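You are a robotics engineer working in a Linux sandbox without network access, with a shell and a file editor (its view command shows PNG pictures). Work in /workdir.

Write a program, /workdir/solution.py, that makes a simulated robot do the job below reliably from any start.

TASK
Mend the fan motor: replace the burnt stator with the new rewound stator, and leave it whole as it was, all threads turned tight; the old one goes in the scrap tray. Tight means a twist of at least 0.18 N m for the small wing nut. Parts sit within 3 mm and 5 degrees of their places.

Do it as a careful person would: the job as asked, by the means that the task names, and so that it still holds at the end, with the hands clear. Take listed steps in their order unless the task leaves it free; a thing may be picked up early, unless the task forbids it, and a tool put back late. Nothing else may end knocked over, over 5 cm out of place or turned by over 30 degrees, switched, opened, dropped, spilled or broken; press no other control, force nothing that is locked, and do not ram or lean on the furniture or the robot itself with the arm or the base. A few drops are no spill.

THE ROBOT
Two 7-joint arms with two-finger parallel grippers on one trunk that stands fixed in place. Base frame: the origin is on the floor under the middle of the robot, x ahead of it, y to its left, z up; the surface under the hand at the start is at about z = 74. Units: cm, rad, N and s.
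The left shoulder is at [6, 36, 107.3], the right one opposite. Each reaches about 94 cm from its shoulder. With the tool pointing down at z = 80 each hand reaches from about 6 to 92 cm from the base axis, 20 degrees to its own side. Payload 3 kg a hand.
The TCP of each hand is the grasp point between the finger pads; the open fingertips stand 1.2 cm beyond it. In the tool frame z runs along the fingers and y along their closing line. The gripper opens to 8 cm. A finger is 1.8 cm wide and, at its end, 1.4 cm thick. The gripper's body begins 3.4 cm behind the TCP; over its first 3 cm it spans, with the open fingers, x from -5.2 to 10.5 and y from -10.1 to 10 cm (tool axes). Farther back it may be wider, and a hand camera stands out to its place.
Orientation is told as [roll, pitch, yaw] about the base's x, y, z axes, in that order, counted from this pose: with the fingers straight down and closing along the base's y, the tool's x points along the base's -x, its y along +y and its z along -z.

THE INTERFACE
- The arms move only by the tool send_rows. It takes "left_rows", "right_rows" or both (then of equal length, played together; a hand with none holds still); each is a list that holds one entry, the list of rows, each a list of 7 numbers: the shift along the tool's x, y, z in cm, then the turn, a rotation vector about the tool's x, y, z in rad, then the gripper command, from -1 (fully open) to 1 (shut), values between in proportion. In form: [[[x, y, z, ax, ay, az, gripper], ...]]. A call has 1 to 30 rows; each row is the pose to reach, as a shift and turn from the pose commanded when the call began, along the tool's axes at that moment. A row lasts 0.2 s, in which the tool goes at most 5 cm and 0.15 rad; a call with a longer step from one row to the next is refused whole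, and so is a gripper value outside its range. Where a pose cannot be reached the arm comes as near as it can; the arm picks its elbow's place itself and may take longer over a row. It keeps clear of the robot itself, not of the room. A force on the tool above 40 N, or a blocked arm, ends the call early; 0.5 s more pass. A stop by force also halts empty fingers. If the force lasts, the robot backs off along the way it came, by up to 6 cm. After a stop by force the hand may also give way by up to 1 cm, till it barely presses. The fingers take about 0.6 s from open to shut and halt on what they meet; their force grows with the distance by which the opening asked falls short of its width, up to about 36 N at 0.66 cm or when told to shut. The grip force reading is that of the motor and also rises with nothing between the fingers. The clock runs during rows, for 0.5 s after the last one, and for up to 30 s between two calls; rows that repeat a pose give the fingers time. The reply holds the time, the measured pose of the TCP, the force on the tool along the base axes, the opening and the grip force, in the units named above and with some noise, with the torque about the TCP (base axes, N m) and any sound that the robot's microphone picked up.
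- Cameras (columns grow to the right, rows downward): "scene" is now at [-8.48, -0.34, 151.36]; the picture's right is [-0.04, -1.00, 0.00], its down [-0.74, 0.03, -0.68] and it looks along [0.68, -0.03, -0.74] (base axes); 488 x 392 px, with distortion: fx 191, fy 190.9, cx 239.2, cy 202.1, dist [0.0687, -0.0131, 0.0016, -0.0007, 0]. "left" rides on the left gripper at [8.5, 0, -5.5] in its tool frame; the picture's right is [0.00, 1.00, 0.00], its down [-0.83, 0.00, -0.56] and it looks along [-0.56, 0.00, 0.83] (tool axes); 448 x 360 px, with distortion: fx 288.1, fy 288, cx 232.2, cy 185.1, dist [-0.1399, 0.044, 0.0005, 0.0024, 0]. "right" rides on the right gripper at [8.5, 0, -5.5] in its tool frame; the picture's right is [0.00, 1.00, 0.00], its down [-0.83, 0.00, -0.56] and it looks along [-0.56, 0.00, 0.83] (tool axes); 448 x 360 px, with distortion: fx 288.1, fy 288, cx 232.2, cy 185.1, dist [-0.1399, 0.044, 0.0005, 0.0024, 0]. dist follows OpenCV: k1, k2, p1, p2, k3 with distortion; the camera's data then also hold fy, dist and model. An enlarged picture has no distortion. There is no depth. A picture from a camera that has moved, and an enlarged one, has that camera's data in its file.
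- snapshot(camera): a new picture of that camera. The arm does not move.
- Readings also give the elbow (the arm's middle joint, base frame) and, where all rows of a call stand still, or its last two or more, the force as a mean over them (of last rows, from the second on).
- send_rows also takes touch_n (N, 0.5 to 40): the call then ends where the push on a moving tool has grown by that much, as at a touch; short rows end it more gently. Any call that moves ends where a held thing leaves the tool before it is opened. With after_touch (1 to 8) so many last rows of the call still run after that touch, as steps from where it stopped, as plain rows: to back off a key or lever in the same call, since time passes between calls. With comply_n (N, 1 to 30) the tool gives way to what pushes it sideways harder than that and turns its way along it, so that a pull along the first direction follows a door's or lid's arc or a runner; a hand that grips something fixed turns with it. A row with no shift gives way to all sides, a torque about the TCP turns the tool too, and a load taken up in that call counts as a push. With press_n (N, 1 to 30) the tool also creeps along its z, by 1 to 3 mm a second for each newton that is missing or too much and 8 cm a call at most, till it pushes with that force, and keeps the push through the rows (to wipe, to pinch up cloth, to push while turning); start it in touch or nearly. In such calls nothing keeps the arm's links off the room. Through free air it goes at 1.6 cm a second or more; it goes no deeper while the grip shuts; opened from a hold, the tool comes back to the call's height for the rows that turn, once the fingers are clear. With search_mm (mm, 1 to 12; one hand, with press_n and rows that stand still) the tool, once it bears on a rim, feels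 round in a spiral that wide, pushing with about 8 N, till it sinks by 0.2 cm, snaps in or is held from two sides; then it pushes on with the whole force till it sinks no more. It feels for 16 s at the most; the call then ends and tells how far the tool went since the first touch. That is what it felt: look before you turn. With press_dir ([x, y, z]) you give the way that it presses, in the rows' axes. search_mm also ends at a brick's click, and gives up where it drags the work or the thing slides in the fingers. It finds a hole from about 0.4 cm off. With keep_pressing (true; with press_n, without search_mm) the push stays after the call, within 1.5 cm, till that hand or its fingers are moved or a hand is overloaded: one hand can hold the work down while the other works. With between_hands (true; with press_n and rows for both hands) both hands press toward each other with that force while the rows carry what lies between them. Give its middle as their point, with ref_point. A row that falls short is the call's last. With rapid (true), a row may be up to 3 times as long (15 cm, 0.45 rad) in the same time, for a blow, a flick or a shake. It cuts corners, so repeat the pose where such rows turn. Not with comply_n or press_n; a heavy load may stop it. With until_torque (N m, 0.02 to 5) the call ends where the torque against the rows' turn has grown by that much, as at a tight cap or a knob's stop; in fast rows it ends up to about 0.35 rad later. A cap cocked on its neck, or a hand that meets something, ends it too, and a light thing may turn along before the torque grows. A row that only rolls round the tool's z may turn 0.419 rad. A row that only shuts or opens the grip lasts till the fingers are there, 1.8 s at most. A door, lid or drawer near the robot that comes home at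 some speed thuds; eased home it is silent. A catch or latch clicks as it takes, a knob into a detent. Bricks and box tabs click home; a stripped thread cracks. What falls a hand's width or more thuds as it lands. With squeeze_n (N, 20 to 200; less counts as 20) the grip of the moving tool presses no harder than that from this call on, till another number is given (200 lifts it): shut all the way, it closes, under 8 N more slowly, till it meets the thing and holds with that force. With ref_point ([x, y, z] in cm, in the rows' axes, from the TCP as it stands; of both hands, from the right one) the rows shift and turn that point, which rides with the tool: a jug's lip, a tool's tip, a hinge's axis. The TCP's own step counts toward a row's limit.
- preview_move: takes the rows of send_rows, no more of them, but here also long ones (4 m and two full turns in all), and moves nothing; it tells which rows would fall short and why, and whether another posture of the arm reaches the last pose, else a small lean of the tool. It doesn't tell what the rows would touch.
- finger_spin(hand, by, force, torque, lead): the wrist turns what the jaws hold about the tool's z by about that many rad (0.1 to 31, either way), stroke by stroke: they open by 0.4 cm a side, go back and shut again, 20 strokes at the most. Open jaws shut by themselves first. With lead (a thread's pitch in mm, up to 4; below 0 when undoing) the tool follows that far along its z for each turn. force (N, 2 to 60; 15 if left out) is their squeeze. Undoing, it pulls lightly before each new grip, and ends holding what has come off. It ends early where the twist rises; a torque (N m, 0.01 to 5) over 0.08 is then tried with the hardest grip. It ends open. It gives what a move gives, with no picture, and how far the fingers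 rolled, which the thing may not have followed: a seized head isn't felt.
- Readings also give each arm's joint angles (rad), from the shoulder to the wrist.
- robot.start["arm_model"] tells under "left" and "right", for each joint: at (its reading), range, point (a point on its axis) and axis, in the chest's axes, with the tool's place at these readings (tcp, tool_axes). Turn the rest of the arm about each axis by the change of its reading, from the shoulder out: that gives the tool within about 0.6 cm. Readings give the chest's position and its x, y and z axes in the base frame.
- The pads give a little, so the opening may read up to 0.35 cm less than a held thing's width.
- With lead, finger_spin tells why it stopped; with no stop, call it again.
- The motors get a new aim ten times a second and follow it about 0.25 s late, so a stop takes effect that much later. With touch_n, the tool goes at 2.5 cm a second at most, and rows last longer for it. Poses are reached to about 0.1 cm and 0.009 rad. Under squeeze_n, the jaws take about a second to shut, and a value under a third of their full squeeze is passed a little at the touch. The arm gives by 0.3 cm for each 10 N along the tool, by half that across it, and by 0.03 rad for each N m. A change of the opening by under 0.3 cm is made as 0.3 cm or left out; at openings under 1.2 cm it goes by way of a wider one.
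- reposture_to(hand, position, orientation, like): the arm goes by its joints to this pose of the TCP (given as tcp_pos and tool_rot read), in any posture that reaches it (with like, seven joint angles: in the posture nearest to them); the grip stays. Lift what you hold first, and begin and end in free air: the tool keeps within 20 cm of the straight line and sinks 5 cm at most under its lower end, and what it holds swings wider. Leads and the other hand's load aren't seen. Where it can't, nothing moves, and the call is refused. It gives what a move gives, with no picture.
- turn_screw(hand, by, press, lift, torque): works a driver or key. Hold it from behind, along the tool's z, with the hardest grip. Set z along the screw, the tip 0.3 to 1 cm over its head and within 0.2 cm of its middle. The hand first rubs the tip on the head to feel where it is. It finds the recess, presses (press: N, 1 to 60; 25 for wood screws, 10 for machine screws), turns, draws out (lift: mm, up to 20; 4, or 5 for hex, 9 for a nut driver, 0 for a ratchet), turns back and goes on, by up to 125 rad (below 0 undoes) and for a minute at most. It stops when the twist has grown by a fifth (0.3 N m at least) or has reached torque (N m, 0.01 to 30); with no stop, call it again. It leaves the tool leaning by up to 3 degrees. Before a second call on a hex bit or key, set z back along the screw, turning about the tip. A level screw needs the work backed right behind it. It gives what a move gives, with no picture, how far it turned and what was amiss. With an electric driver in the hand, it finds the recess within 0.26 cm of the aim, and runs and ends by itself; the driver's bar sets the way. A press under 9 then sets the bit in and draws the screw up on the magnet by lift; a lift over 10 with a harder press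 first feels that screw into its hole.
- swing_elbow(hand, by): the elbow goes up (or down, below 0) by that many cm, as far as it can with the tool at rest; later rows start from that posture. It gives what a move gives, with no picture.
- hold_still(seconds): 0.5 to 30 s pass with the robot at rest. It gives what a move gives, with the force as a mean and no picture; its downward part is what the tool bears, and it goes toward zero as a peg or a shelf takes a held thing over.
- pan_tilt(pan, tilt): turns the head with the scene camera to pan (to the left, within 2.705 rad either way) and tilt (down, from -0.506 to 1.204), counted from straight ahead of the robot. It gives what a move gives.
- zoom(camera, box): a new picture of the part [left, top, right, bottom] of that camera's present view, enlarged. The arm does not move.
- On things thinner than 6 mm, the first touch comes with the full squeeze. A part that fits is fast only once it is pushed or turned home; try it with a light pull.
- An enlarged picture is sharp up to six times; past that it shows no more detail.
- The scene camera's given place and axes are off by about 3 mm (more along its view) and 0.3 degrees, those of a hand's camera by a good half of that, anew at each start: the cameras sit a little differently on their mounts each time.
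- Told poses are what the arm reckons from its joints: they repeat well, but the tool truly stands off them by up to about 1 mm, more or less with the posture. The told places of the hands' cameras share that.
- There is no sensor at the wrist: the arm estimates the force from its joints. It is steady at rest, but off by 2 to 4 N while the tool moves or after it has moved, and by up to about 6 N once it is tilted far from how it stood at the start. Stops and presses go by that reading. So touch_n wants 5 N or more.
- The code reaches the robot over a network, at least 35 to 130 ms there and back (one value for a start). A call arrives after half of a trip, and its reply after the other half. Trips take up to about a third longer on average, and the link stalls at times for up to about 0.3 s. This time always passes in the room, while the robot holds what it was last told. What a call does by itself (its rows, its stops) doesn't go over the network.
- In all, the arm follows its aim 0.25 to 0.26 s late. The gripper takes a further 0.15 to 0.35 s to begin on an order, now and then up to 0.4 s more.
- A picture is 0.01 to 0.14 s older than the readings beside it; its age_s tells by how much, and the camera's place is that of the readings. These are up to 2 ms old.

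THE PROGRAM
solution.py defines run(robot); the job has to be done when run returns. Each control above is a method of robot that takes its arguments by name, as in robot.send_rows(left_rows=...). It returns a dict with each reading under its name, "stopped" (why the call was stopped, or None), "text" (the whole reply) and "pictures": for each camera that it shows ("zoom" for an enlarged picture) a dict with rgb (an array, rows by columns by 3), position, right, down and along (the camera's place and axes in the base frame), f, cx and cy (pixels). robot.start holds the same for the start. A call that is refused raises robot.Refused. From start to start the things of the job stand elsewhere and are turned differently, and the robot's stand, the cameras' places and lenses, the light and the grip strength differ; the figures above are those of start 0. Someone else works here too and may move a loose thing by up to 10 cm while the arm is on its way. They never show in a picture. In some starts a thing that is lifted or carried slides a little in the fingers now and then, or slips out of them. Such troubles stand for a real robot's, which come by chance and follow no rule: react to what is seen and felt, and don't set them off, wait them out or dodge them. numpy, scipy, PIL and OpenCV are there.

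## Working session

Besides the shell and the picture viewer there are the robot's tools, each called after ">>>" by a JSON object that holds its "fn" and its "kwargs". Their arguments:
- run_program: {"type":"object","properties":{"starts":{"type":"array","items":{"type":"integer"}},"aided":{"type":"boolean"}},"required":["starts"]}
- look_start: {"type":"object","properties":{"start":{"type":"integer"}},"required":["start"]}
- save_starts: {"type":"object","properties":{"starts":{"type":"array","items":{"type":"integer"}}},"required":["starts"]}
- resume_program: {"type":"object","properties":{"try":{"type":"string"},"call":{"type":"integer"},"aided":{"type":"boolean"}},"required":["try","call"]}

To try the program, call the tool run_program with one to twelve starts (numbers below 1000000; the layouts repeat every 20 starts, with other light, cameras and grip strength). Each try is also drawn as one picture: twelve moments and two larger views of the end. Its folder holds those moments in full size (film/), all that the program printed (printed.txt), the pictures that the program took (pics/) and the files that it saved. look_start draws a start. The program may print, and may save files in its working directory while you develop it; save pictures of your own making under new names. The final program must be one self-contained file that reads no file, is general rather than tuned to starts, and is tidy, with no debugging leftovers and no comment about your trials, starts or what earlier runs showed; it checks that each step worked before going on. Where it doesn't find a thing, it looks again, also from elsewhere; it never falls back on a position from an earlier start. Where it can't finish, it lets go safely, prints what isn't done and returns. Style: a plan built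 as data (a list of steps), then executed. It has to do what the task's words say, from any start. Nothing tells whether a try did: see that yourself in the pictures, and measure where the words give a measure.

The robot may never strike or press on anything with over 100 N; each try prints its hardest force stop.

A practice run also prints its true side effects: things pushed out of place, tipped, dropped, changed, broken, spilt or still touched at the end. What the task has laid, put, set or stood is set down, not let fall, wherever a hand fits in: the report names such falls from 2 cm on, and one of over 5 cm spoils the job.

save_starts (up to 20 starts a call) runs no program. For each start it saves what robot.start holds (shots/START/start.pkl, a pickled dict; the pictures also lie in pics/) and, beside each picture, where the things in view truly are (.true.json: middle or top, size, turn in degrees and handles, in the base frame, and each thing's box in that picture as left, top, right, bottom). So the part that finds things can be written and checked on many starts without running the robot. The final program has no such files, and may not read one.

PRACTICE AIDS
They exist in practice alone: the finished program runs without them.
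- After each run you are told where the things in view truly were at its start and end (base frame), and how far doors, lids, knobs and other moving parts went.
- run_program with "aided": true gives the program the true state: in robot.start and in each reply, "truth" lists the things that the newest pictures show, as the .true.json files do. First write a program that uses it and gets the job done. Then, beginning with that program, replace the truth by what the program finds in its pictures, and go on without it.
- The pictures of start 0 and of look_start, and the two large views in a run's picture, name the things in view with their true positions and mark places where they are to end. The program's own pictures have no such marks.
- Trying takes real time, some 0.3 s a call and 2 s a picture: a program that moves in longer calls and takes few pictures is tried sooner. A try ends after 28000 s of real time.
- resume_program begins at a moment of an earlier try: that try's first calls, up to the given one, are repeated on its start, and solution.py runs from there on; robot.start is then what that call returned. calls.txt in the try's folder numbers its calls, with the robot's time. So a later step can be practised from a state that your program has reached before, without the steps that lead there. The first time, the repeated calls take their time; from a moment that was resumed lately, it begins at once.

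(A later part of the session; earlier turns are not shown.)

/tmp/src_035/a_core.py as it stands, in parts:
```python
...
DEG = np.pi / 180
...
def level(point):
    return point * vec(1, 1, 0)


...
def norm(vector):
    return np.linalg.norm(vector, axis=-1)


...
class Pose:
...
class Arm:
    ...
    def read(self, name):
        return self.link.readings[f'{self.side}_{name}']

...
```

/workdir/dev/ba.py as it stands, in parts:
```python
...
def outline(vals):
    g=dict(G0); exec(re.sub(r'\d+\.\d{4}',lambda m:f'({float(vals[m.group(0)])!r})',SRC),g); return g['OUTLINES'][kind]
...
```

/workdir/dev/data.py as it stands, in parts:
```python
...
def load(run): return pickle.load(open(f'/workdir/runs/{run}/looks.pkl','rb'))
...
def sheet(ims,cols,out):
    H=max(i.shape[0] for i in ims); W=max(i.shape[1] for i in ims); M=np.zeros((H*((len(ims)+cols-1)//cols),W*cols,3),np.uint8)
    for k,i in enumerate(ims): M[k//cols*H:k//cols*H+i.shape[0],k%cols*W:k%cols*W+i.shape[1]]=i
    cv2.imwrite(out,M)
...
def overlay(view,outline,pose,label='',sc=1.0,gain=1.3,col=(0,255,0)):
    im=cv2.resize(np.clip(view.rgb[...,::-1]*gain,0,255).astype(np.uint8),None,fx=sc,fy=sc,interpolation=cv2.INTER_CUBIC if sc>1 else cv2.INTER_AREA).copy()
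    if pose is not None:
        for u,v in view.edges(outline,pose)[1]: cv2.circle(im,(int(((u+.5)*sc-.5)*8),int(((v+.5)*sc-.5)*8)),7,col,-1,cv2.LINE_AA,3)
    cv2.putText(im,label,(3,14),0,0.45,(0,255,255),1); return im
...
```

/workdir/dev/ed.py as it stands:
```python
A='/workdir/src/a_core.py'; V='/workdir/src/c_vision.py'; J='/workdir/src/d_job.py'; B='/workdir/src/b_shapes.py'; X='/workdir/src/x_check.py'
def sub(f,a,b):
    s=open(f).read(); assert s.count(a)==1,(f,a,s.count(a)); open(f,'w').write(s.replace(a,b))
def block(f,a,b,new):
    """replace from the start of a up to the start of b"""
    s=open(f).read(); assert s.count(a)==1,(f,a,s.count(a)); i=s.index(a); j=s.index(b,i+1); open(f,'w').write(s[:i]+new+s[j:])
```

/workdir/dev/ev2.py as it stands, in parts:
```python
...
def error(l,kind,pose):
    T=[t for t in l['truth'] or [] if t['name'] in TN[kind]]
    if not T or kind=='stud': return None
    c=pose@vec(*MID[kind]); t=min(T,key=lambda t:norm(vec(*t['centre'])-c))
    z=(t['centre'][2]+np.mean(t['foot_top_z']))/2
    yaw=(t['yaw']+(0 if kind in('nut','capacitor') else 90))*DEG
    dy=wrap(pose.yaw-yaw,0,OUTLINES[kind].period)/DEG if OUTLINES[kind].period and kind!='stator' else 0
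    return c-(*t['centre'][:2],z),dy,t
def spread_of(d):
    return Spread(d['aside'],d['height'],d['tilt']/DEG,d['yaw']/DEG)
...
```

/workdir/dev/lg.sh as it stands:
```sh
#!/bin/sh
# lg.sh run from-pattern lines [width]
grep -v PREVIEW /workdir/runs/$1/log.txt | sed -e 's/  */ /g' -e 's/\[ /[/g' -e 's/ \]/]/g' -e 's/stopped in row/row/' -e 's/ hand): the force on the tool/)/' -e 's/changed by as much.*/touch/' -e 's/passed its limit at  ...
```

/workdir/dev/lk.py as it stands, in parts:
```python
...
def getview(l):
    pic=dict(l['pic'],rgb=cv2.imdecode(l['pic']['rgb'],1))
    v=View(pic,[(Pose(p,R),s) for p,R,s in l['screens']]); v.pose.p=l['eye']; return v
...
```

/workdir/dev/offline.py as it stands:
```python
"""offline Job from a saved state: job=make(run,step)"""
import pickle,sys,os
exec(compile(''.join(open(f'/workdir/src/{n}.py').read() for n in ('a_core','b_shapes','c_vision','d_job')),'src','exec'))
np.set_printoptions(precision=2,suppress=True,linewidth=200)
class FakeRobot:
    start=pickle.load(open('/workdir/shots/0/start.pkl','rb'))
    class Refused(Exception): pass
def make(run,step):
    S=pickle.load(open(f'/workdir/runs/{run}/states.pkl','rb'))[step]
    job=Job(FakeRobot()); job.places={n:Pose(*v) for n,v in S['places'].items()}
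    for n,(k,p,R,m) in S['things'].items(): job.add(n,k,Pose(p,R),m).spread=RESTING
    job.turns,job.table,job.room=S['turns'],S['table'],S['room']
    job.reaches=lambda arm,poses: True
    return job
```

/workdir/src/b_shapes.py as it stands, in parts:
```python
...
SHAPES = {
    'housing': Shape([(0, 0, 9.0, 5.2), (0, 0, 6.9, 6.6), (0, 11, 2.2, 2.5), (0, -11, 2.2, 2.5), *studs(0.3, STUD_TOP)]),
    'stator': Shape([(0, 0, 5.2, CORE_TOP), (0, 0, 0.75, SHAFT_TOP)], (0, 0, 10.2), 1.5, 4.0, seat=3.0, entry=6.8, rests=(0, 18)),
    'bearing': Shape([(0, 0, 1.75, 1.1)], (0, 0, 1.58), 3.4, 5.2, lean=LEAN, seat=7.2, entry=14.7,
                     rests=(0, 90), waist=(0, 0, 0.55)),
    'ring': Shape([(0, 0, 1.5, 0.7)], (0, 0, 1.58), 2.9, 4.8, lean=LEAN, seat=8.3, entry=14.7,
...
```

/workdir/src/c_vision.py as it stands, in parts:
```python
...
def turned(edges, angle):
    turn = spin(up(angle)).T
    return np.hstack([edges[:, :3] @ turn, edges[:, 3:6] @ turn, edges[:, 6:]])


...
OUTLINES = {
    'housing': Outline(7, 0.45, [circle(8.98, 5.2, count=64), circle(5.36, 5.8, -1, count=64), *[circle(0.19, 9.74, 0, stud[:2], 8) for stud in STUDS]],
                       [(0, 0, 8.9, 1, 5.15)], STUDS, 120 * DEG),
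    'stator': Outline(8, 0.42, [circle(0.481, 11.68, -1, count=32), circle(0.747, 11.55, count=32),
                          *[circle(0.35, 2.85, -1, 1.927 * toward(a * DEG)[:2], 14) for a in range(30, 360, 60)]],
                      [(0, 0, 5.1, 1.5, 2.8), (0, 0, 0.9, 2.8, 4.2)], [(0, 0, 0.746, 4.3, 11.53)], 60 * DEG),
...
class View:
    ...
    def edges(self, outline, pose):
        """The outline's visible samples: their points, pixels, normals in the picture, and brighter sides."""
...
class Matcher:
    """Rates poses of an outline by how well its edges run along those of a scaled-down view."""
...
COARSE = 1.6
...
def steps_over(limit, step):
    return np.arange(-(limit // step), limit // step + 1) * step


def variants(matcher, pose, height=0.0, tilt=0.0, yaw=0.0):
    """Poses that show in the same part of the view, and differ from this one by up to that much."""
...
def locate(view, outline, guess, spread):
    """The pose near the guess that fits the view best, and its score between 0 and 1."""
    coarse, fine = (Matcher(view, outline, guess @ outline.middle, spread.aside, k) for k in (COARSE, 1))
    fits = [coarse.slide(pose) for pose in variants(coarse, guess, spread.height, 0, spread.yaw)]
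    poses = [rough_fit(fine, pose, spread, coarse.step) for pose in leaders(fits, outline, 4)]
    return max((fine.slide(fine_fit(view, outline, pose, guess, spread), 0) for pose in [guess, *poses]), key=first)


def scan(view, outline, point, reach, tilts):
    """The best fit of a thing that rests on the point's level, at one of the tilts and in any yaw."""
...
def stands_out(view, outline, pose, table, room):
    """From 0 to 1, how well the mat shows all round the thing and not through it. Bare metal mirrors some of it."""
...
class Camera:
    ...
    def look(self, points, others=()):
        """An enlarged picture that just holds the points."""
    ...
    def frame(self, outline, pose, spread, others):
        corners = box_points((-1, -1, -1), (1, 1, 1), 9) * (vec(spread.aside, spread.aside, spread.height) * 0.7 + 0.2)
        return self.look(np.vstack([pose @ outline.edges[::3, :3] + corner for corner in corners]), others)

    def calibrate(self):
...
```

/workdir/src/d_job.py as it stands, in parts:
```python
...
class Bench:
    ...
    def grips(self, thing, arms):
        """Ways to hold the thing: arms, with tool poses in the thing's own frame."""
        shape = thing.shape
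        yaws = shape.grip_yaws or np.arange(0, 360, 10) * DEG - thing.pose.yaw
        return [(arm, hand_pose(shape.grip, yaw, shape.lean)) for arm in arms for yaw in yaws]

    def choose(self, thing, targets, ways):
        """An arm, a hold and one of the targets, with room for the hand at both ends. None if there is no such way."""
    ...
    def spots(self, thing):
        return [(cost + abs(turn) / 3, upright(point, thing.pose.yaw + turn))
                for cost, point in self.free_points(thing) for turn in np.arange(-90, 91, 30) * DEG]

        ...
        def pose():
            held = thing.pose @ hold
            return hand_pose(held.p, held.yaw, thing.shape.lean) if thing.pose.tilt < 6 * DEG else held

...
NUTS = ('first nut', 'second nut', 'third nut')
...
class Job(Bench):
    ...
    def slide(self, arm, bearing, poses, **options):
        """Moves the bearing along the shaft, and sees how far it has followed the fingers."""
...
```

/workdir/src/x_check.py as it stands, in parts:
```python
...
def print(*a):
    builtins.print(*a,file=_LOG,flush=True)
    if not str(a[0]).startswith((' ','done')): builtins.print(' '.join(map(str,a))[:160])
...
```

```bash
cd /workdir && cat dev/lk.py; timeout 500 python dev/ev2.py '035_start4[0-5]' capacitor
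```

```text
"""lk.py run idx... : draw recorded looks with their fits"""
import sys
exec(open('/workdir/dev/data.py').read())
def getview(l):
    pic=dict(l['pic'],rgb=cv2.imdecode(l['pic']['rgb'],1))
    v=View(pic,[(Pose(p,R),s) for p,R,s in l['screens']]); v.pose.p=l['eye']; return v
if __name__=='__main__':
    ims=[]; run=None
    for a in sys.argv[1:]:
        if 'start' in a: run=a; L=load(run); continue
        l=L[int(a)]; v=getview(l)
        ims.append(overlay(v,OUTLINES.get(l.get('kind')),Pose(l['p'],l['R']) if 'kind' in l else None,f"{run[4:]} {a} {l.get('kind','')} {l.get('score',0):.2f}",sc=float(os.environ.get('SC',1)),gain=1.0,col=(0,255,0) if l.get('ok') else (0,0,255)))
    sheet(ims,int(os.environ.get('COLS',3)),'/tmp/lk.png')
035_start40 12 capacitor 0.77 (was 0.77) [-0.04  0.12  0.28] yaw 0.6 tt 2 aside 3.5 h 0.3 1.2s
035_start44 18 capacitor 0.34 (was 0.68) [-0.49  2.4   0.18] yaw -96.8 tt 2 aside 3.5 h 0.3 1.1s
035_start45 32 capacitor 0.28 (was 0.25) [ 21.78 -13.7   12.64] yaw -45.4 tt 95 aside 0.8 h 2.75 1.4s
035_start45 48 capacitor 0.30 (was 0.36) [ 22.43 -14.26  13.64] yaw -41.0 tt 95 aside 0.8 h 2.75 0.8s
035_start45 57 capacitor 0.00 (was 0.00) [ 22.34 -14.75  13.68] yaw -9.1 tt 95 aside 0.8 h 2.75 0.5s
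035_start45 66 capacitor 0.31 (was 0.30) [ 21.4  -16.67  16.46] yaw -11.9 tt 95 aside 0.8 h 2.75 1.9s
035_start45 75 capacitor 0.14 (was 0.15) [ 24.09 -13.58  13.93] yaw -3.7 tt 95 aside 0.8 h 2.75 1.5s
035_start45 84 capacitor 0.27 (was 0.22) [ 21.61 -13.42  13.78] yaw -86.5 tt 95 aside 0.8 h 2.75 1.4s
035_start45 91 capacitor 0.40 (was 0.22) [-2.04 -2.44 -0.76] yaw 155.6 tt 95 aside 2.5 h 2.0 0.5s
035_start45 94 capacitor 0.19 (was 0.25) [ 21.14 -13.7   14.1 ] yaw 48.4 tt 95 aside 0.8 h 2.75 1.4s
035_start45 105 capacitor 0.29 (was 0.35) [ 22.45 -14.26  13.61] yaw -40.9 tt 95 aside 0.8 h 2.75 0.8s
035_start45 109 capacitor 0.00 (was 0.00) [ 22.34 -14.75  13.68] yaw -9.1 tt 95 aside 0.8 h 2.75 0.6s
035_start45 113 capacitor 0.26 (was 0.48) [ 22.72 -14.16  14.07] yaw 83.2 tt 95 aside 0.8 h 2.75 1.6s
035_start45 115 capacitor 0.37 (was 0.41) [ 1.12 -2.71  0.08] yaw 178.0 tt 95 aside 2.5 h 2.0 0.6s
035_start45 118 capacitor 0.18 (was 0.18) [ 21.53 -14.06  14.25] yaw 51.3 tt 95 aside 0.8 h 2.75 1.5s
035_start45 129 capacitor 0.31 (was 0.36) [ 22.43 -14.26  13.64] yaw -41.0 tt 95 aside 0.8 h 2.75 0.8s
035_start45 133 capacitor 0.00 (was 0.00) [ 22.34 -14.75  13.68] yaw -9.1 tt 95 aside 0.8 h 2.75 0.6s
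035_start45 137 capacitor 0.29 (was 0.42) [ 22.23 -14.27  12.46] yaw -41.1 tt 95 aside 0.8 h 2.75 1.6s
035_start45 141 capacitor 0.24 (was 0.24) [ 22.16 -14.46  11.7 ] yaw -104.0 tt 95 aside 0.8 h 2.75 1.1s
035_start45 145 capacitor 0.16 (was 0.25) [ 21.95 -14.26  13.56] yaw 51.2 tt 95 aside 0.8 h 2.75 1.4s
035_start45 147 capacitor 0.35 (was 0.43) [ 0.88 -4.11  0.99] yaw -170.6 tt 95 aside 2.5 h 2.0 0.5s
035_start45 150 capacitor 0.18 (was 0.18) [ 21.82 -14.13  13.93] yaw 50.4 tt 95 aside 0.8 h 2.75 1.4s
035_start45 161 capacitor 0.31 (was 0.34) [ 22.38 -14.26  13.68] yaw -41.0 tt 95 aside 0.8 h 2.75 0.8s
035_start45 165 capacitor 0.00 (was 0.00) [ 22.34 -14.75  13.68] yaw -9.1 tt 95 aside 0.8 h 2.75 0.6s
035_start45 169 capacitor 0.22 (was 0.37) [ 23.04 -15.63  11.96] yaw 56.0 tt 95 aside 0.8 h 2.75 1.5s
035_start45 173 capacitor 0.19 (was 0.22) [ 22.24 -14.51  12.75] yaw 17.1 tt 95 aside 0.8 h 2.75 1.1s
035_start45 175 capacitor 0.46 (was 0.46) [ 0.89 -0.89  0.42] yaw 5.8 tt 95 aside 2.5 h 2.0 0.5s
035_start45 178 capacitor 0.17 (was 0.18) [ 20.94 -13.76  14.5 ] yaw 49.4 tt 95 aside 0.8 h 2.75 1.5s
035_start45 189 capacitor 0.30 (was 0.35) [ 22.4  -14.26  13.66] yaw -41.0 tt 95 aside 0.8 h 2.75 0.8s
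035_start45 193 capacitor 0.00 (was 0.00) [ 22.34 -14.75  13.68] yaw -9.1 tt 95 aside 0.8 h 2.75 0.6s
035_start45 197 capacitor 0.33 (was 0.36) [ 20.57 -14.41  16.2 ] yaw 109.2 tt 95 aside 0.8 h 2.75 1.5s
035_start45 199 capacitor 0.32 (was 0.42) [ 1.11 -2.74  0.01] yaw 179.3 tt 95 aside 2.5 h 2.0 0.5s
035_start45 202 capacitor 0.17 (was 0.19) [ 21.23 -13.89  14.11] yaw 52.3 tt 95 aside 0.8 h 2.75 1.4s
035_start45 213 capacitor 0.30 (was 0.35) [ 22.38 -14.26  13.67] yaw -40.9 tt 95 aside 0.8 h 2.75 0.8s
035_start45 217 capacitor 0.00 (was 0.00) [ 22.34 -14.75  13.68] yaw -9.1 tt 95 aside 0.8 h 2.75 0.6s
035_start45 221 capacitor 0.34 (was 0.45) [ 21.4  -14.7   13.42] yaw -39.6 tt 95 aside 0.8 h 2.75 1.1s
035_start45 223 capacitor 0.30 (was 0.39) [ 1.16 -2.42 -0.91] yaw 175.1 tt 95 aside 2.5 h 2.0 0.5s
035_start45 226 capacitor 0.14 (was 0.19) [ 21.05 -13.74  14.29] yaw 51.1 tt 95 aside 0.8 h 2.75 1.4s
035_start45 237 capacitor 0.30 (was 0.36) [ 22.46 -14.26  13.61] yaw -41.0 tt 95 aside 0.8 h 2.75 0.8s
035_start45 241 capacitor 0.00 (was 0.00) [ 22.34 -14.75  13.68] yaw -9.1 tt 95 aside 0.8 h 2.75 0.6s
035_start45 245 capacitor 0.32 (was 0.45) [ 22.46 -14.53  12.08] yaw -58.0 tt 95 aside 0.8 h 2.75 1.5s
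035_start45 247 capacitor 0.35 (was 0.48) [ 1.06 -2.58  0.1 ] yaw -179.8 tt 95 aside 2.5 h 2.0 0.6s
035_start45 250 capacitor 0.18 (was 0.18) [ 21.86 -14.19  13.86] yaw 50.9 tt 95 aside 0.8 h 2.75 1.4s
035_start45 261 capacitor 0.30 (was 0.36) [ 22.32 -14.26  13.72] yaw -41.0 tt 95 aside 0.8 h 2.75 0.8s
035_start45 265 capacitor 0.00 (was 0.00) [ 22.34 -14.75  13.68] yaw -9.1 tt 95 aside 0.8 h 2.75 0.6s
035_start45 269 capacitor 0.42 (was 0.45) [ 22.22 -14.24  12.35] yaw -43.9 tt 95 aside 0.8 h 2.75 1.1s
035_start45 271 capacitor 0.28 (was 0.28) [-0.42  0.51 -0.02] yaw 7.2 tt 95 aside 2.5 h 2.0 0.5s
035_start45 274 capacitor 0.24 (was 0.24) [ 21.64 -14.11  14.46] yaw 58.8 tt 95 aside 0.8 h 2.75 1.3s
035_start45 285 capacitor 0.30 (was 0.35) [ 22.39 -14.26  13.67] yaw -41.0 tt 95 aside 0.8 h 2.75 0.8s
035_start45 289 capacitor 0.00 (was 0.00) [ 22.34 -14.75  13.68] yaw -9.1 tt 95 aside 0.8 h 2.75 0.6s
035_start45 293 capacitor 0.32 (was 0.37) [ 22.36 -14.85  12.25] yaw -55.8 tt 95 aside 0.8 h 2.75 1.5s
035_start45 295 capacitor 0.38 (was 0.44) [ 1.05 -3.1   1.92] yaw -177.7 tt 95 aside 2.5 h 2.0 0.5s
035_start45 298 capacitor 0.17 (was 0.22) [ 21.02 -13.82  14.31] yaw 50.8 tt 95 aside 0.8 h 2.75 1.4s
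035_start45 309 capacitor 0.31 (was 0.35) [ 22.39 -14.26  13.67] yaw -41.0 tt 95 aside 0.8 h 2.75 0.8s
035_start45 313 capacitor 0.00 (was 0.00) [ 22.34 -14.75  13.68] yaw -9.1 tt 95 aside 0.8 h 2.75 0.6s
035_start45 317 capacitor 0.30 (was 0.36) [ 21.35 -14.74  13.31] yaw -40.0 tt 95 aside 0.8 h 2.75 1.5s
035_start45 319 capacitor 0.40 (was 0.44) [ 1.07 -2.84  1.19] yaw -178.5 tt 95 aside 2.5 h 2.0 0.6s
035_start45 322 capacitor 0.18 (was 0.19) [ 21.39 -13.93  14.41] yaw 51.1 tt 95 aside 0.8 h 2.75 1.4s
035_start45 333 capacitor 0.31 (was 0.36) [ 22.41 -14.26  13.66] yaw -41.0 tt 95 aside 0.8 h 2.75 0.7s
035_start45 337 capacitor 0.00 (was 0.00) [ 22.34 -14.75  13.68] yaw -9.1 tt 95 aside 0.8 h 2.75 0.6s
035_start45 341 capacitor 0.34 (was 0.47) [ 22.39 -14.2   12.04] yaw -36.0 tt 95 aside 0.8 h 2.75 1.5s
035_start45 343 capacitor 0.34 (was 0.48) [ 1.02 -2.9   2.16] yaw -177.5 tt 95 aside 2.5 h 2.0 0.6s
035_start45 346 capacitor 0.18 (was 0.17) [ 21.31 -13.95  14.07] yaw 52.7 tt 95 aside 0.8 h 2.75 1.4s
035_start45 357 capacitor 0.30 (was 0.34) [ 22.42 -14.26  13.65] yaw -40.9 tt 95 aside 0.8 h 2.75 0.8s
035_start45 361 capacitor 0.00 (was 0.00) [ 22.34 -14.75  13.68] yaw -9.1 tt 95 aside 0.8 h 2.75 0.6s
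035_start45 365 capacitor 0.34 (was 0.47) [ 21.38 -14.67  13.33] yaw -39.7 tt 95 aside 0.8 h 2.75 1.5s
035_start45 369 capacitor 0.18 (was 0.23) [ 21.6  -14.16  13.47] yaw 40.7 tt 95 aside 0.8 h 2.75 1.1s
035_start45 373 capacitor 0.17 (was 0.21) [ 21.54 -13.72  13.97] yaw 55.8 tt 95 aside 0.8 h 2.75 1.3s
035_start45 375 capacitor 0.32 (was 0.46) [ 1.04 -3.13  2.56] yaw -177.9 tt 95 aside 2.5 h 2.0 0.6s
035_start45 378 capacitor 0.17 (was 0.18) [ 21.94 -14.26  13.88] yaw 50.1 tt 95 aside 0.8 h 2.75 1.4s
035_start45 389 capacitor 0.30 (was 0.36) [ 22.43 -14.26  13.64] yaw -41.0 tt 95 aside 0.8 h 2.75 0.8s
035_start45 393 capacitor 0.00 (was 0.00) [ 22.34 -14.75  13.68] yaw -9.1 tt 95 aside 0.8 h 2.75 0.6s
035_start45 397 capacitor 0.28 (was 0.36) [ 20.87 -14.44  15.61] yaw 106.6 tt 95 aside 0.8 h 2.75 1.5s
035_start45 399 capacitor 0.34 (was 0.35) [ 0.99 -3.65  0.75] yaw -174.7 tt 95 aside 2.5 h 2.0 0.5s
035_start45 402 capacitor 0.16 (was 0.18) [ 21.19 -13.84  14.25] yaw 52.0 tt 95 aside 0.8 h 2.75 1.4s
035_start45 413 capacitor 0.30 (was 0.35) [ 22.39 -14.26  13.67] yaw -41.0 tt 95 aside 0.8 h 2.75 0.8s
035_start45 417 capacitor 0.00 (was 0.00) [ 22.34 -14.75  13.68] yaw -9.1 tt 95 aside 0.8 h 2.75 0.6s
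035_start45 421 capacitor 0.33 (was 0.45) [ 22.38 -14.61  12.17] yaw -59.3 tt 95 aside 0.8 h 2.75 1.5s
035_start45 423 capacitor 0.36 (was 0.31) [ 0.51 -0.89  2.43] yaw 0.0 tt 95 aside 2.5 h 2.0 0.5s
035_start45 426 capacitor 0.26 (was 0.27) [ 21.57 -14.16  14.46] yaw 58.4 tt 95 aside 0.8 h 2.75 1.3s
035_start45 437 capacitor 0.31 (was 0.36) [ 22.42 -14.26  13.64] yaw -41.0 tt 95 aside 0.8 h 2.75 0.8s
035_start45 441 capacitor 0.00 (was 0.00) [ 22.34 -14.75  13.68] yaw -9.1 tt 95 aside 0.8 h 2.75 0.6s
035_start45 445 capacitor 0.32 (was 0.45) [ 21.31 -14.96  13.39] yaw -36.0 tt 95 aside 0.8 h 2.75 1.6s
035_start45 447 capacitor 0.33 (was 0.43) [ 1.05 -2.28 -1.  ] yaw 179.0 tt 95 aside 2.5 h 2.0 0.6s
035_start45 450 capacitor 0.18 (was 0.16) [ 21.61 -13.27  14.61] yaw 77.9 tt 95 aside 0.8 h 2.75 1.5s
035_start45 461 capacitor 0.30 (was 0.36) [ 22.39 -14.26  13.67] yaw -41.0 tt 95 aside 0.8 h 2.75 0.8s
035_start45 465 capacitor 0.00 (was 0.00) [ 22.34 -14.75  13.68] yaw -9.1 tt 95 aside 0.8 h 2.75 0.6s
035_start45 469 capacitor 0.29 (was 0.36) [ 21.77 -14.72  15.17] yaw 77.1 tt 95 aside 0.8 h 2.75 1.5s
035_start45 471 capacitor 0.29 (was 0.42) [ 1.07 -2.46  0.02] yaw -179.5 tt 95 aside 2.5 h 2.0 0.6s
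035_start45 474 capacitor 0.14 (was 0.18) [ 21.79 -14.06  13.91] yaw 51.0 tt 95 aside 0.8 h 2.75 1.4s
035_start45 485 capacitor 0.30 (was 0.35) [ 22.4  -14.26  13.65] yaw -41.0 tt 95 aside 0.8 h 2.75 0.8s
035_start45 489 capacitor 0.00 (was 0.00) [ 22.34 -14.75  13.68] yaw -9.1 tt 95 aside 0.8 h 2.75 0.6s
035_start45 493 capacitor 0.26 (was 0.43) [ 22.54 -14.67  12.42] yaw -62.0 tt 95 aside 0.8 h 2.75 1.5s
035_start45 495 capacitor 0.33 (was 0.37) [ 0.97 -2.48 -0.24] yaw -175.6 tt 95 aside 2.5 h 2.0 0.6s
035_start45 498 capacitor 0.18 (was 0.15) [ 22.84 -14.82  12.76] yaw 49.0 tt 95 aside 0.8 h 2.75 1.4s
035_start45 509 capacitor 0.31 (was 0.36) [ 22.41 -14.26  13.65] yaw -41.0 tt 95 aside 0.8 h 2.75 0.9s
035_start45 513 capacitor 0.00 (was 0.00) [ 22.34 -14.75  13.68] yaw -9.1 tt 95 aside 0.8 h 2.75 0.6s
035_start45 517 capacitor 0.31 (was 0.39) [ 22.78 -14.48  11.96] yaw -57.5 tt 95 aside 0.8 h 2.75 1.6s
035_start45 519 capacitor 0.37 (was 0.40) [ 1.09 -2.75  1.19] yaw -178.3 tt 95 aside 2.5 h 2.0 0.6s
035_start45 522 capacitor 0.17 (was 0.18) [ 21.74 -14.13  14.04] yaw 51.6 tt 95 aside 0.8 h 2.75 1.4s
035_start45 533 capacitor 0.31 (was 0.35) [ 22.4  -14.26  13.67] yaw -40.9 tt 95 aside 0.8 h 2.75 0.8s
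035_start45 537 capacitor 0.00 (was 0.00) [ 22.34 -14.75  13.68] yaw -9.1 tt 95 aside 0.8 h 2.75 0.6s
035_start45 541 capacitor 0.27 (was 0.38) [ 22.45 -14.77  12.48] yaw -64.4 tt 95 aside 0.8 h 2.75 1.4s
035_start45 545 capacitor 0.19 (was 0.23) [ 22.49 -14.55  12.86] yaw 5.1 tt 95 aside 0.8 h 2.75 1.1s
035_start45 549 capacitor 0.18 (was 0.23) [ 21.82 -14.25  13.71] yaw 52.2 tt 95 aside 0.8 h 2.75 1.4s
035_start45 551 capacitor 0.38 (was 0.33) [ 1.   -2.62 -0.76] yaw 177.5 tt 95 aside 2.5 h 2.0 0.5s
035_start45 554 capacitor 0.18 (was 0.18) [ 21.79 -14.12  13.94] yaw 51.4 tt 95 aside 0.8 h 2.75 1.4s
035_start45 565 capacitor 0.25 (was 0.35) [ 22.3  -14.85  14.2 ] yaw -69.2 tt 95 aside 0.8 h 2.75 0.8s
035_start45 569 capacitor 0.00 (was 0.00) [ 22.34 -14.75  13.68] yaw -9.1 tt 95 aside 0.8 h 2.75 0.6s
035_start45 573 capacitor 0.39 (was 0.46) [ 22.39 -14.18  12.25] yaw -42.4 tt 95 aside 0.8 h 2.75 1.1s
035_start45 575 capacitor 0.34 (was 0.32) [-1.51 -1.77 -1.57] yaw -2.8 tt 95 aside 2.5 h 2.0 0.4s
035_start45 578 capacitor 0.23 (was 0.23) [ 21.5  -13.87  14.52] yaw 61.7 tt 95 aside 0.8 h 2.75 1.3s
035_start45 589 capacitor 0.31 (was 0.35) [ 22.41 -14.25  13.64] yaw -41.0 tt 95 aside 0.8 h 2.75 0.8s
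035_start45 593 capacitor 0.00 (was 0.00) [ 22.34 -14.75  13.68] yaw -9.1 tt 95 aside 0.8 h 2.75 0.6s
035_start45 597 capacitor 0.31 (was 0.41) [ 21.4  -14.9   13.32] yaw -35.7 tt 95 aside 0.8 h 2.75 1.6s
035_start45 599 capacitor 0.37 (was 0.37) [ 0.97 -3.62  0.35] yaw -175.8 tt 95 aside 2.5 h 2.0 0.6s
035_start45 602 capacitor 0.21 (was 0.18) [ 21.29 -13.    14.84] yaw 78.3 tt 95 aside 0.8 h 2.75 1.4s
035_start45 613 capacitor 0.30 (was 0.35) [ 22.4  -14.26  13.67] yaw -40.9 tt 95 aside 0.8 h 2.75 0.8s
035_start45 617 capacitor 0.00 (was 0.00) [ 22.34 -14.75  13.68] yaw -9.1 tt 95 aside 0.8 h 2.75 0.6s
035_start45 621 capacitor 0.32 (was 0.39) [ 21.44 -14.68  13.19] yaw -39.7 tt 95 aside 0.8 h 2.75 1.5s
035_start45 625 capacitor 0.21 (was 0.24) [ 22.82 -14.83  12.55] yaw -6.1 tt 95 aside 0.8 h 2.75 1.1s
035_start45 627 capacitor 0.50 (was 0.53) [ 1.02 -0.51  0.37] yaw 3.9 tt 95 aside 2.5 h 2.0 0.5s
035_start45 628 capacitor 0.09 (was 0.16) [ 0.03 -1.61  0.77] yaw -9.2 tt 95 aside 1.0 h 0.3 0.2s
035_start45 631 capacitor 0.19 (was 0.21) [ 21.82 -14.84  12.56] yaw -100.2 tt 95 aside 0.8 h 2.75 1.3s
035_start45 642 capacitor 0.31 (was 0.35) [ 22.4  -14.26  13.68] yaw -41.0 tt 95 aside 0.8 h 2.75 0.8s
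035_start45 646 capacitor 0.00 (was 0.00) [ 22.34 -14.75  13.68] yaw -9.1 tt 95 aside 0.8 h 2.75 0.6s
035_start45 650 capacitor 0.28 (was 0.37) [ 21.   -14.18  15.49] yaw 109.4 tt 95 aside 0.8 h 2.75 1.5s
035_start45 652 capacitor 0.28 (was 0.42) [ 0.94 -3.48  0.65] yaw -175.6 tt 95 aside 2.5 h 2.0 0.5s
035_start45 655 capacitor 0.19 (was 0.18) [ 21.15 -13.91  14.27] yaw 52.6 tt 95 aside 0.8 h 2.75 1.4s
035_start45 666 capacitor 0.30 (was 0.36) [ 22.41 -14.26  13.66] yaw -41.0 tt 95 aside 0.8 h 2.75 0.8s
035_start45 670 capacitor 0.00 (was 0.00) [ 22.34 -14.75  13.68] yaw -9.1 tt 95 aside 0.8 h 2.75 0.6s
035_start45 674 capacitor 0.27 (was 0.46) [ 20.52 -15.11  15.85] yaw 83.5 tt 95 aside 0.8 h 2.75 1.5s
capacitor 164 score min/5%/med [0.  0.  0.3] xy,z,yaw 50% [25.93 13.44 40.95] 95% [ 26.83  14.52 177.7 ] time 0.86 max 1.9
```

```bash
cd /workdir && cat > /tmp/t1.py <<'E'
exec(open('/workdir/dev/offline.py').read())
import time
for run,step,name in (('035_start46',21,'first nut'),('035_start48',9,'third nut')):
    try:
        S=pickle.load(open(f'/workdir/runs/{run}/states.pkl','rb')); print(run,list(S))
        step=max(S)
        job=make(run,step)
    except Exception as e: print(e); continue
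    print({n:(t.pose.p.round(1).tolist(),t.mounted) for n,t in job.things.items()})
    for name in NUTS+('capacitor',):
        th=job.things[name]
        t0=time.time(); w=job.choose(th,job.spots(th),job.grips(th,job.arms)); print(name,th.pose.p,None if not w else (w[0].side,w[2].p,w[2].yaw/DEG),time.time()-t0)
E
python /tmp/t1.py; sh dev/lg.sh 035_start46 'done: 19' 30; sh dev/lg.sh 035_start48 'done: 19' 30
```

```text
035_start46 [0, 1, 2, 3, 4, 5, 6, 7, 8, 9, 10, 11, 12, 13, 14, 15, 16, 17, 18, 19, 20, 21]
{'leaflet': ([70.7, 0.3, 74.0], False), 'cover': ([53.5, 0.4, 79.2], True), 'housing': ([53.5, 0.4, 74.0], True), 'burnt stator': ([58.6, -31.9, 74.4], False), 'bearing': ([53.6, 0.3, 81.1], True), 'thrust ring': ([53.5, 0.4, 82.3], True), 'capacitor': ([40.2, 13.3, 74.0], False), 'first nut': ([38.5, 2.6, 74.0], False), 'second nut': ([49.4, 7.2, 82.5], True), 'third nut': ([40.4, -10.0, 74.0], False), 'tray': ([58.6, -31.9, 74.0], False), 'rewound stator': ([53.5, 0.4, 77.2], True), 'lump 0': ([60.8, 30.2, 74.0], False), 'lump 1': ([79.2, -57.4, 74.0], False), 'lump 2': ([79.2, 58.2, 74.0], False), 'lump 3': ([83.6, -57.8, 74.0], False), 'lump 4': ([83.2, 58.6, 74.0], False), 'lump 5': ([56.0, 32.2, 74.0], False), 'lump 6': ([55.6, 28.2, 74.0], False), 'lump 7': ([64.0, 34.2, 74.0], False), 'lump 8': ([64.8, 27.0, 74.0], False), 'lump 9': ([86.8, 59.4, 74.0], False)}
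first nut [38.47  2.64 73.97] ('left', array([43.6 , 25.8 , 74.01]), np.float64(62.23232781710629)) 0.09047079086303711
second nut [49.37  7.19 82.55] ('left', array([43.6 , 23.  , 74.01]), np.float64(11.063387383408887)) 0.11187744140625
third nut [ 40.44 -10.01  74.  ] ('right', array([ 43.6 , -19.  ,  74.01]), np.float64(118.9317384904816)) 0.08241796493530273
capacitor [40.17 13.27 73.97] ('left', array([43.6 , 20.2 , 74.01]), np.float64(-57.891854059027175)) 0.08041858673095703
035_start48 [0, 1, 2, 3, 4, 5, 6, 7, 8, 9, 10, 11]
{'leaflet': ([59.0, 18.8, 74.0], False), 'cover': ([43.6, 10.1, 79.2], True), 'housing': ([43.6, 10.1, 74.0], True), 'burnt stator': ([43.6, 10.1, 77.0], True), 'bearing': ([43.6, 10.1, 81.2], True), 'thrust ring': ([43.6, 10.1, 82.3], True), 'capacitor': ([30.6, 25.1, 74.0], False), 'first nut': ([28.7, 12.6, 74.0], False), 'second nut': ([39.5, 16.9, 82.6], True), 'third nut': ([30.5, -0.0, 74.0], False), 'tray': ([48.5, -22.1, 74.0], False), 'rewound stator': ([47.4, 26.4, 74.2], False), 'lump 0': ([49.2, 40.6, 74.0], False), 'lump 1': ([79.2, 57.8, 74.0], False), 'lump 2': ([53.2, 44.2, 74.0], False), 'lump 3': ([53.6, 37.8, 74.0], False), 'lump 4': ([26.4, 48.6, 74.0], False), 'lump 5': ([78.0, 61.8, 74.0], False), 'lump 6': ([45.2, 36.6, 74.0], False), 'lump 7': ([27.2, 52.2, 74.0], False), 'lump 8': ([28.0, 55.4, 74.0], False), 'lump 9': ([75.2, 58.6, 74.0], False)}
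first nut [28.65 12.63 74.03] ('left', array([38.  , 45.4 , 74.02]), np.float64(59.932986078386996)) 0.08910846710205078
second nut [39.54 16.92 82.55] ('left', array([38.  , 45.4 , 74.02]), np.float64(30.559376705596463)) 0.09959268569946289
third nut [30.51 -0.04 73.96] ('right', array([35.2 , -7.8 , 74.02]), np.float64(119.52652768966092)) 0.08874964714050293
capacitor [30.64 25.11 74.01] ('left', array([35.2 , 31.4 , 74.02]), np.float64(-30.066593744666704)) 0.08740067481994629
done: 19 fit cover t=730.2 calls=519
 choose second nut left yaw -58 -> [-4.16 6.83 83.11] yaw -114 0.0s
 #141 739.3 l nut ok 0.64 p=[36.45 25.11 73.93] yaw -148 tilt 0.3 d=[-0.03 0.06 0.01] w=4.59 ERR [0.05 0.01 -0.07] yaw 0.2 tt 0
 #142 741.2 l nut ok 0.58 p=[36.4 25.13 73.98] yaw -148 tilt 0.5 d=[-0.04 0.02 0.05] w=4.59 ERR [0. 0.03 -0.02] yaw 0.3 tt 0
 #143 748.5 l nut ok 0.61 p=[36.39 25.02 77.02] yaw -148 tilt 0.2 d=[0.07 -0.08 -0.04] w=3.33 ERR [-0.01 -0.08 -0.] yaw -0.0 tt 0
 #144 751.9 l cover ok 0.79 p=[53.5 0.34 79.25] yaw 1 tilt 0.2 d=[0.11 0.07 0.04] w=3.33 ERR [0.03 0.06 0.05] yaw 0.3 tt 0
 #145 753.0 l stud ok 0.62 p=[49.24 7.09 82.5] yaw 1 tilt 0.0 d=[-0.1 -0.08 -0.01] w=3.33
 #146 757.3 l nut ok 0.54 p=[49.27 7.05 84.35] yaw 157 tilt 0.4 d=[0. 0. 0.] w=3.33 ERR [-0.03 -0.05 -0.05] yaw -0.0 tt 0
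 759.4 l touch_n=7 p=[49.29 7.12 85.06] yaw=-113.2 F=[0. 1.6 0.2] w=3.33 row 4 (left) touch
 #147 761.8 l nut ok 0.67 p=[49.29 7.08 83.04] yaw 157 tilt 0.4 d=[0.04 0.02 0.03] w=4.62 ERR [-0.01 -0.02 -0.06] yaw -0.1 tt 0
 #148 762.9 l cover ok 0.74 p=[53.47 0.36 79.2] yaw 2 tilt 0.3 d=[-0.03 0.02 -0.01] w=4.62 ERR [-0.01 0.08 0.01] yaw 1.0 tt 0
 #149 762.9 l nut ok 0.66 p=[49.29 7.08 83.06] yaw 157 tilt 0.1 d=[0.07 -0.06 -0.05] w=4.62 ERR [-0.01 -0.02 -0.04] yaw -0.3 tt 0
 #150 786.4 l cover ok 0.77 p=[53.46 0.38 79.22] yaw 2 tilt 0.3 d=[-0.01 0.02 0.01] w=4.62 ERR [-0.02 0. 0.02] yaw 2.1 tt 0
 #151 786.4 l nut ok 0.72 p=[49.37 7.19 82.55] yaw -180 tilt 0.1 d=[0.16 0.03 -0.01] w=4.62 ERR [-0.03 -0.01 0.02] yaw 0.3 tt 0
 WRENCH second nut 0.09 -24:-0.25 -16:0.00 -8:-0.06 -0:-0.12 -22:-0.11 -44:-0.23 -66:-0.10 -87:0.06 -109:-0.05 -131:-0.04 -153:0.03 11:-0.09
done: 20 screw on second nut t=823.5 calls=584
screw on first nut: no hand has room to move the first nut
screw on first nut: no hand has room to move the first nut
screw on first nut: no hand has room to move the first nut
screw on first nut: no hand has room to move the first nut
screw on first nut: no hand has room to move the first nut
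screw on first nut: no hand has room to move the first nut
screw on first nut: no hand has room to move the first nut
Not done: screw on first nut
```

```bash
cd /workdir && cat > /tmp/t2.py <<'E'
import sys
exec(open('/workdir/dev/ev2.py').read().split("if __name__=='__main__':\n    R=")[0])
run='035_start44'; l=load(run)[18]
g=Pose(*l['args'][0]); sp=spread_of(l['args'][1]); v=getview(l); o=OUTLINES['capacitor']
old=Pose(l['p'],l['R'])
coarse,fine=(Matcher(v,o,g@o.middle,sp.aside,k) for k in (COARSE,1))
print(fine.slide(old,0)[0],coarse.slide(old,1)[0],coarse.step/DEG, o.middle, o.extent)
fits=[coarse.slide(p) for p in variants(coarse,g,sp.height,0,sp.yaw)]
for s,p in fits: print(f'{s:.2f}',p.p-old.p,round((p.yaw-old.yaw)/DEG))
ims=[overlay(v,o,old,'old',sc=1,gain=1.0,col=(0,255,0)),overlay(v,o,locate(v,o,g,sp)[1],'new',sc=1,gain=1.0,col=(0,0,255))]
sheet(ims,2,'/tmp/lk.png')
E
python /tmp/t2.py | sort -r | head -12
```

```text
0.6564337611198425 0.6265442967414856 3.8651430736894117 [ 1.89 -0.    1.7 ] 4.2353471542769
0.61 [ 0.17 -0.08 -0.23] 240
0.60 [ 0.17 -0.14 -0.23] 236
0.60 [ 0.16 -0.08 -0.23] 232
0.60 [ 0.15 -0.12 -0.23] 228
0.60 [ 0.13 -0.19 -0.23] 221
0.59 [-0.31 -0.43 -0.23] -4
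0.59 [ 0.34  0.05 -0.23] 298
0.59 [ 0.3  -0.02 -0.23] 263
0.59 [ 0.21 -0.03 -0.23] 271
0.59 [ 0.17 -0.12 -0.23] 244
0.59 [ 0.16 -0.05 -0.23] 248
```

View /tmp/lk.png

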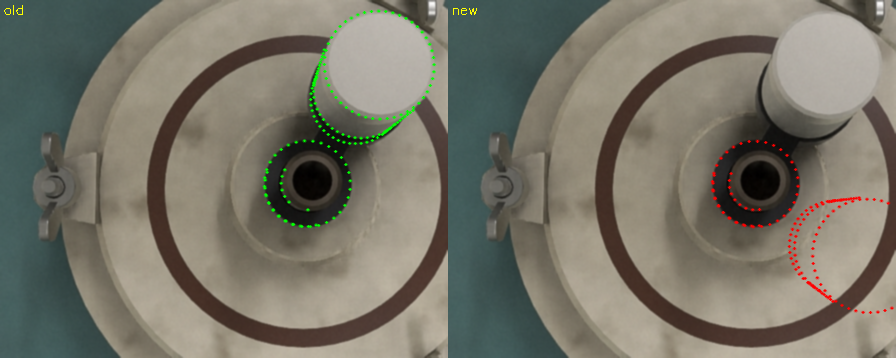

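```bash
cd /workdir && cat > /tmp/e.py <<'E'
exec(open('/workdir/dev/ed.py').read())
sub(V,"""        return self.look(np.vstack([pose @ outline.edges[::3, :3] + corner for corner in corners]), others)
""","""        turns = steps_over(min(spread.yaw, outline.period / 2), 45 * DEG)
        return self.look(np.vstack([pose.turned(turn) @ outline.edges[::3, :3] + corner for corner in corners for turn in turns]), others)
""")
E
python /tmp/e.py
cat > /tmp/t3.py <<'E'
import sys
exec(open('/workdir/dev/ev2.py').read().split("if __name__=='__main__':\n    R=")[0])
run='035_start45'; L=load(run); room=pickle.load(open(f'/workdir/runs/{run}/states.pkl','rb'))[5]['room']
o=OUTLINES['capacitor']; ims=[]; n=0
for k,l in enumerate(L[:130]):
    if l['tag']!='spot' or l['kind']!='capacitor': continue
    point,reach,tilts=l['args'][:3]
    t=[t for t in l['truth'] or [] if 'capacitor' in t['name']]
    v=getview(l)
    near=bool(t) and norm(level(point-t[0]['centre']))<5
    if not near and k%3: continue
    t0=time.process_time(); s,p=scan(v,o,point,reach,SHAPES['capacitor'].rests); so=stands_out(v,o,p,point[2],room)
    s2=s-np.interp(so,(0.55,0.8),(0.15,0))
    e=error(l,'capacitor',p)
    print(k,l['cam'],'near' if near else '',point,f"{s:.2f} so {so:.2f} -> {s2:.2f} was {l['score']:.2f} tilt {p.tilt/DEG:.0f}",None if e is None else e[0],f'{time.process_time()-t0:.1f}s')
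    if near: ims.append(overlay(v,o,p,f'{k} {s2:.2f}',sc=0.8,gain=1.0,col=(0,255,0)))
sheet(ims[:9],3,'/tmp/lk.png')
E
timeout 550 python /tmp/t3.py
```

```text
33 left  [63.   -2.41 82.63] 0.41 so 0.00 -> 0.26 was 0.25 tilt 179 [ 23.42 -11.03   9.79] 9.7s
36 left  [53.82 -7.71 82.63] 0.34 so 0.00 -> 0.19 was 0.25 tilt 174 [ 21.2  -13.16   9.81] 11.0s
40 scene near [37.6   8.2  73.93] 0.57 so 0.95 -> 0.57 was 0.44 tilt 91 [-0.11  0.21 -0.02] 9.2s
42 scene  [ 67.59 -53.8   73.93] 0.27 so 0.66 -> 0.18 was 0.16 tilt 91 [ 33.44 -64.21  -0.02] 8.5s
45 scene  [ 71.99 -56.2   73.93] 0.30 so 0.73 -> 0.26 was 0.17 tilt 87 [ 33.65 -63.83  -0.11] 9.1s
51 scene  [53.82 -2.41 82.63] 0.28 so 0.30 -> 0.13 was 0.18 tilt 10 [20.34 -6.63 10.2 ] 9.0s
54 scene  [63.   -7.71 82.63] 0.30 so 0.03 -> 0.15 was 0.23 tilt 86 [ 24.64 -11.07   8.4 ] 8.4s
56 left near [36.8   8.2  73.93] 0.52 so 0.92 -> 0.52 was 0.34 tilt 94 [-0.21 -0.17 -0.11] 10.3s
60 left  [53.82 -2.41 82.63] 0.34 so 0.02 -> 0.19 was 0.23 tilt 2 [16.97 -6.19  9.92] 9.3s
63 left  [63.   -7.71 82.63] 0.33 so 0.00 -> 0.18 was 0.23 tilt 106 [25.97 -9.88  8.17] 6.0s
65 right near [36.8   9.4  73.93] 0.60 so 0.97 -> 0.60 was 0.45 tilt 96 [-0.22 -0.23 -0.17] 9.5s
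69 right  [53.82 -2.41 82.63] 0.31 so 0.00 -> 0.16 was 0.23 tilt 88 [ 21.54 -12.08   8.89] 9.7s
72 right  [63.   -7.71 82.63] 0.36 so 0.00 -> 0.21 was 0.23 tilt 3 [ 23.85 -13.54   9.84] 9.4s
74 left near [36.8   9.   73.93] 0.28 so 0.92 -> 0.28 was 0.37 tilt 179 [3.35 0.87 1.17] 5.9s
78 left  [53.82 -2.41 82.63] 0.36 so 0.00 -> 0.21 was 0.22 tilt 167 [ 23.46 -10.38   9.88] 9.3s
81 left  [63.   -7.71 82.63] 0.42 so 0.00 -> 0.27 was 0.28 tilt 15 [ 25.81 -12.33   9.8 ] 9.5s
83 left near [37.2   9.   73.93] 0.50 so 0.92 -> 0.50 was 0.52 tilt 175 [ 1.51 -1.64  1.08] 8.5s
87 left  [53.82 -2.41 82.63] 0.41 so 0.00 -> 0.26 was 0.30 tilt 5 [ 21.21 -14.69  10.19] 9.8s
90 left  [63.   -7.71 82.63] 0.42 so 0.00 -> 0.27 was 0.29 tilt 12 [ 21.84 -15.05   9.43] 8.7s
93 left near [36.8   7.8  73.93] 0.49 so 0.73 -> 0.45 was 0.49 tilt 175 [ 1.01 -0.23  1.17] 8.5s
97 scene near [37.6   8.6  73.93] 0.60 so 0.82 -> 0.60 was 0.47 tilt 95 [-0.23  0.08 -0.18] 8.2s
99 scene  [69.6  57.41 73.93] 0.26 so 0.42 -> 0.11 was 0.15 tilt 88 [35.31 49.14  0.01] 8.8s
102 scene  [ 75.2  -52.61  73.93] 0.32 so 0.20 -> 0.17 was 0.19 tilt 89 [ 45.5  -63.63  -0.03] 10.2s
108 left near [36.8   7.   73.93] 0.47 so 0.95 -> 0.47 was 0.33 tilt 92 [-0.23 -0.16 -0.14] 9.4s
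112 right near [37.2   9.8  73.93] 0.48 so 0.93 -> 0.48 was 0.51 tilt 168 [ 1.23 -2.84  1.37] 10.2s
114 right  [53.82 -2.41 82.63] 0.30 so 0.00 -> 0.15 was 0.22 tilt 7 [ 18.4  -10.76   9.75] 9.0s
117 left near [36.8   7.8  73.93] 0.52 so 0.72 -> 0.48 was 0.34 tilt 176 [ 1.06 -0.32  1.21] 8.7s
121 scene near [37.6   8.2  73.93] 0.56 so 0.94 -> 0.56 was 0.49 tilt 91 [-0.12  0.21 -0.  ] 10.0s
123 scene  [69.61 57.41 73.93] 0.25 so 0.76 -> 0.22 was 0.17 tilt 169 [31.87 47.54  1.11] 10.1s
126 scene  [ 75.21 -52.61  73.93] 0.32 so 0.20 -> 0.17 was 0.19 tilt 88 [ 45.52 -63.61  -0.03] 10.1s
```

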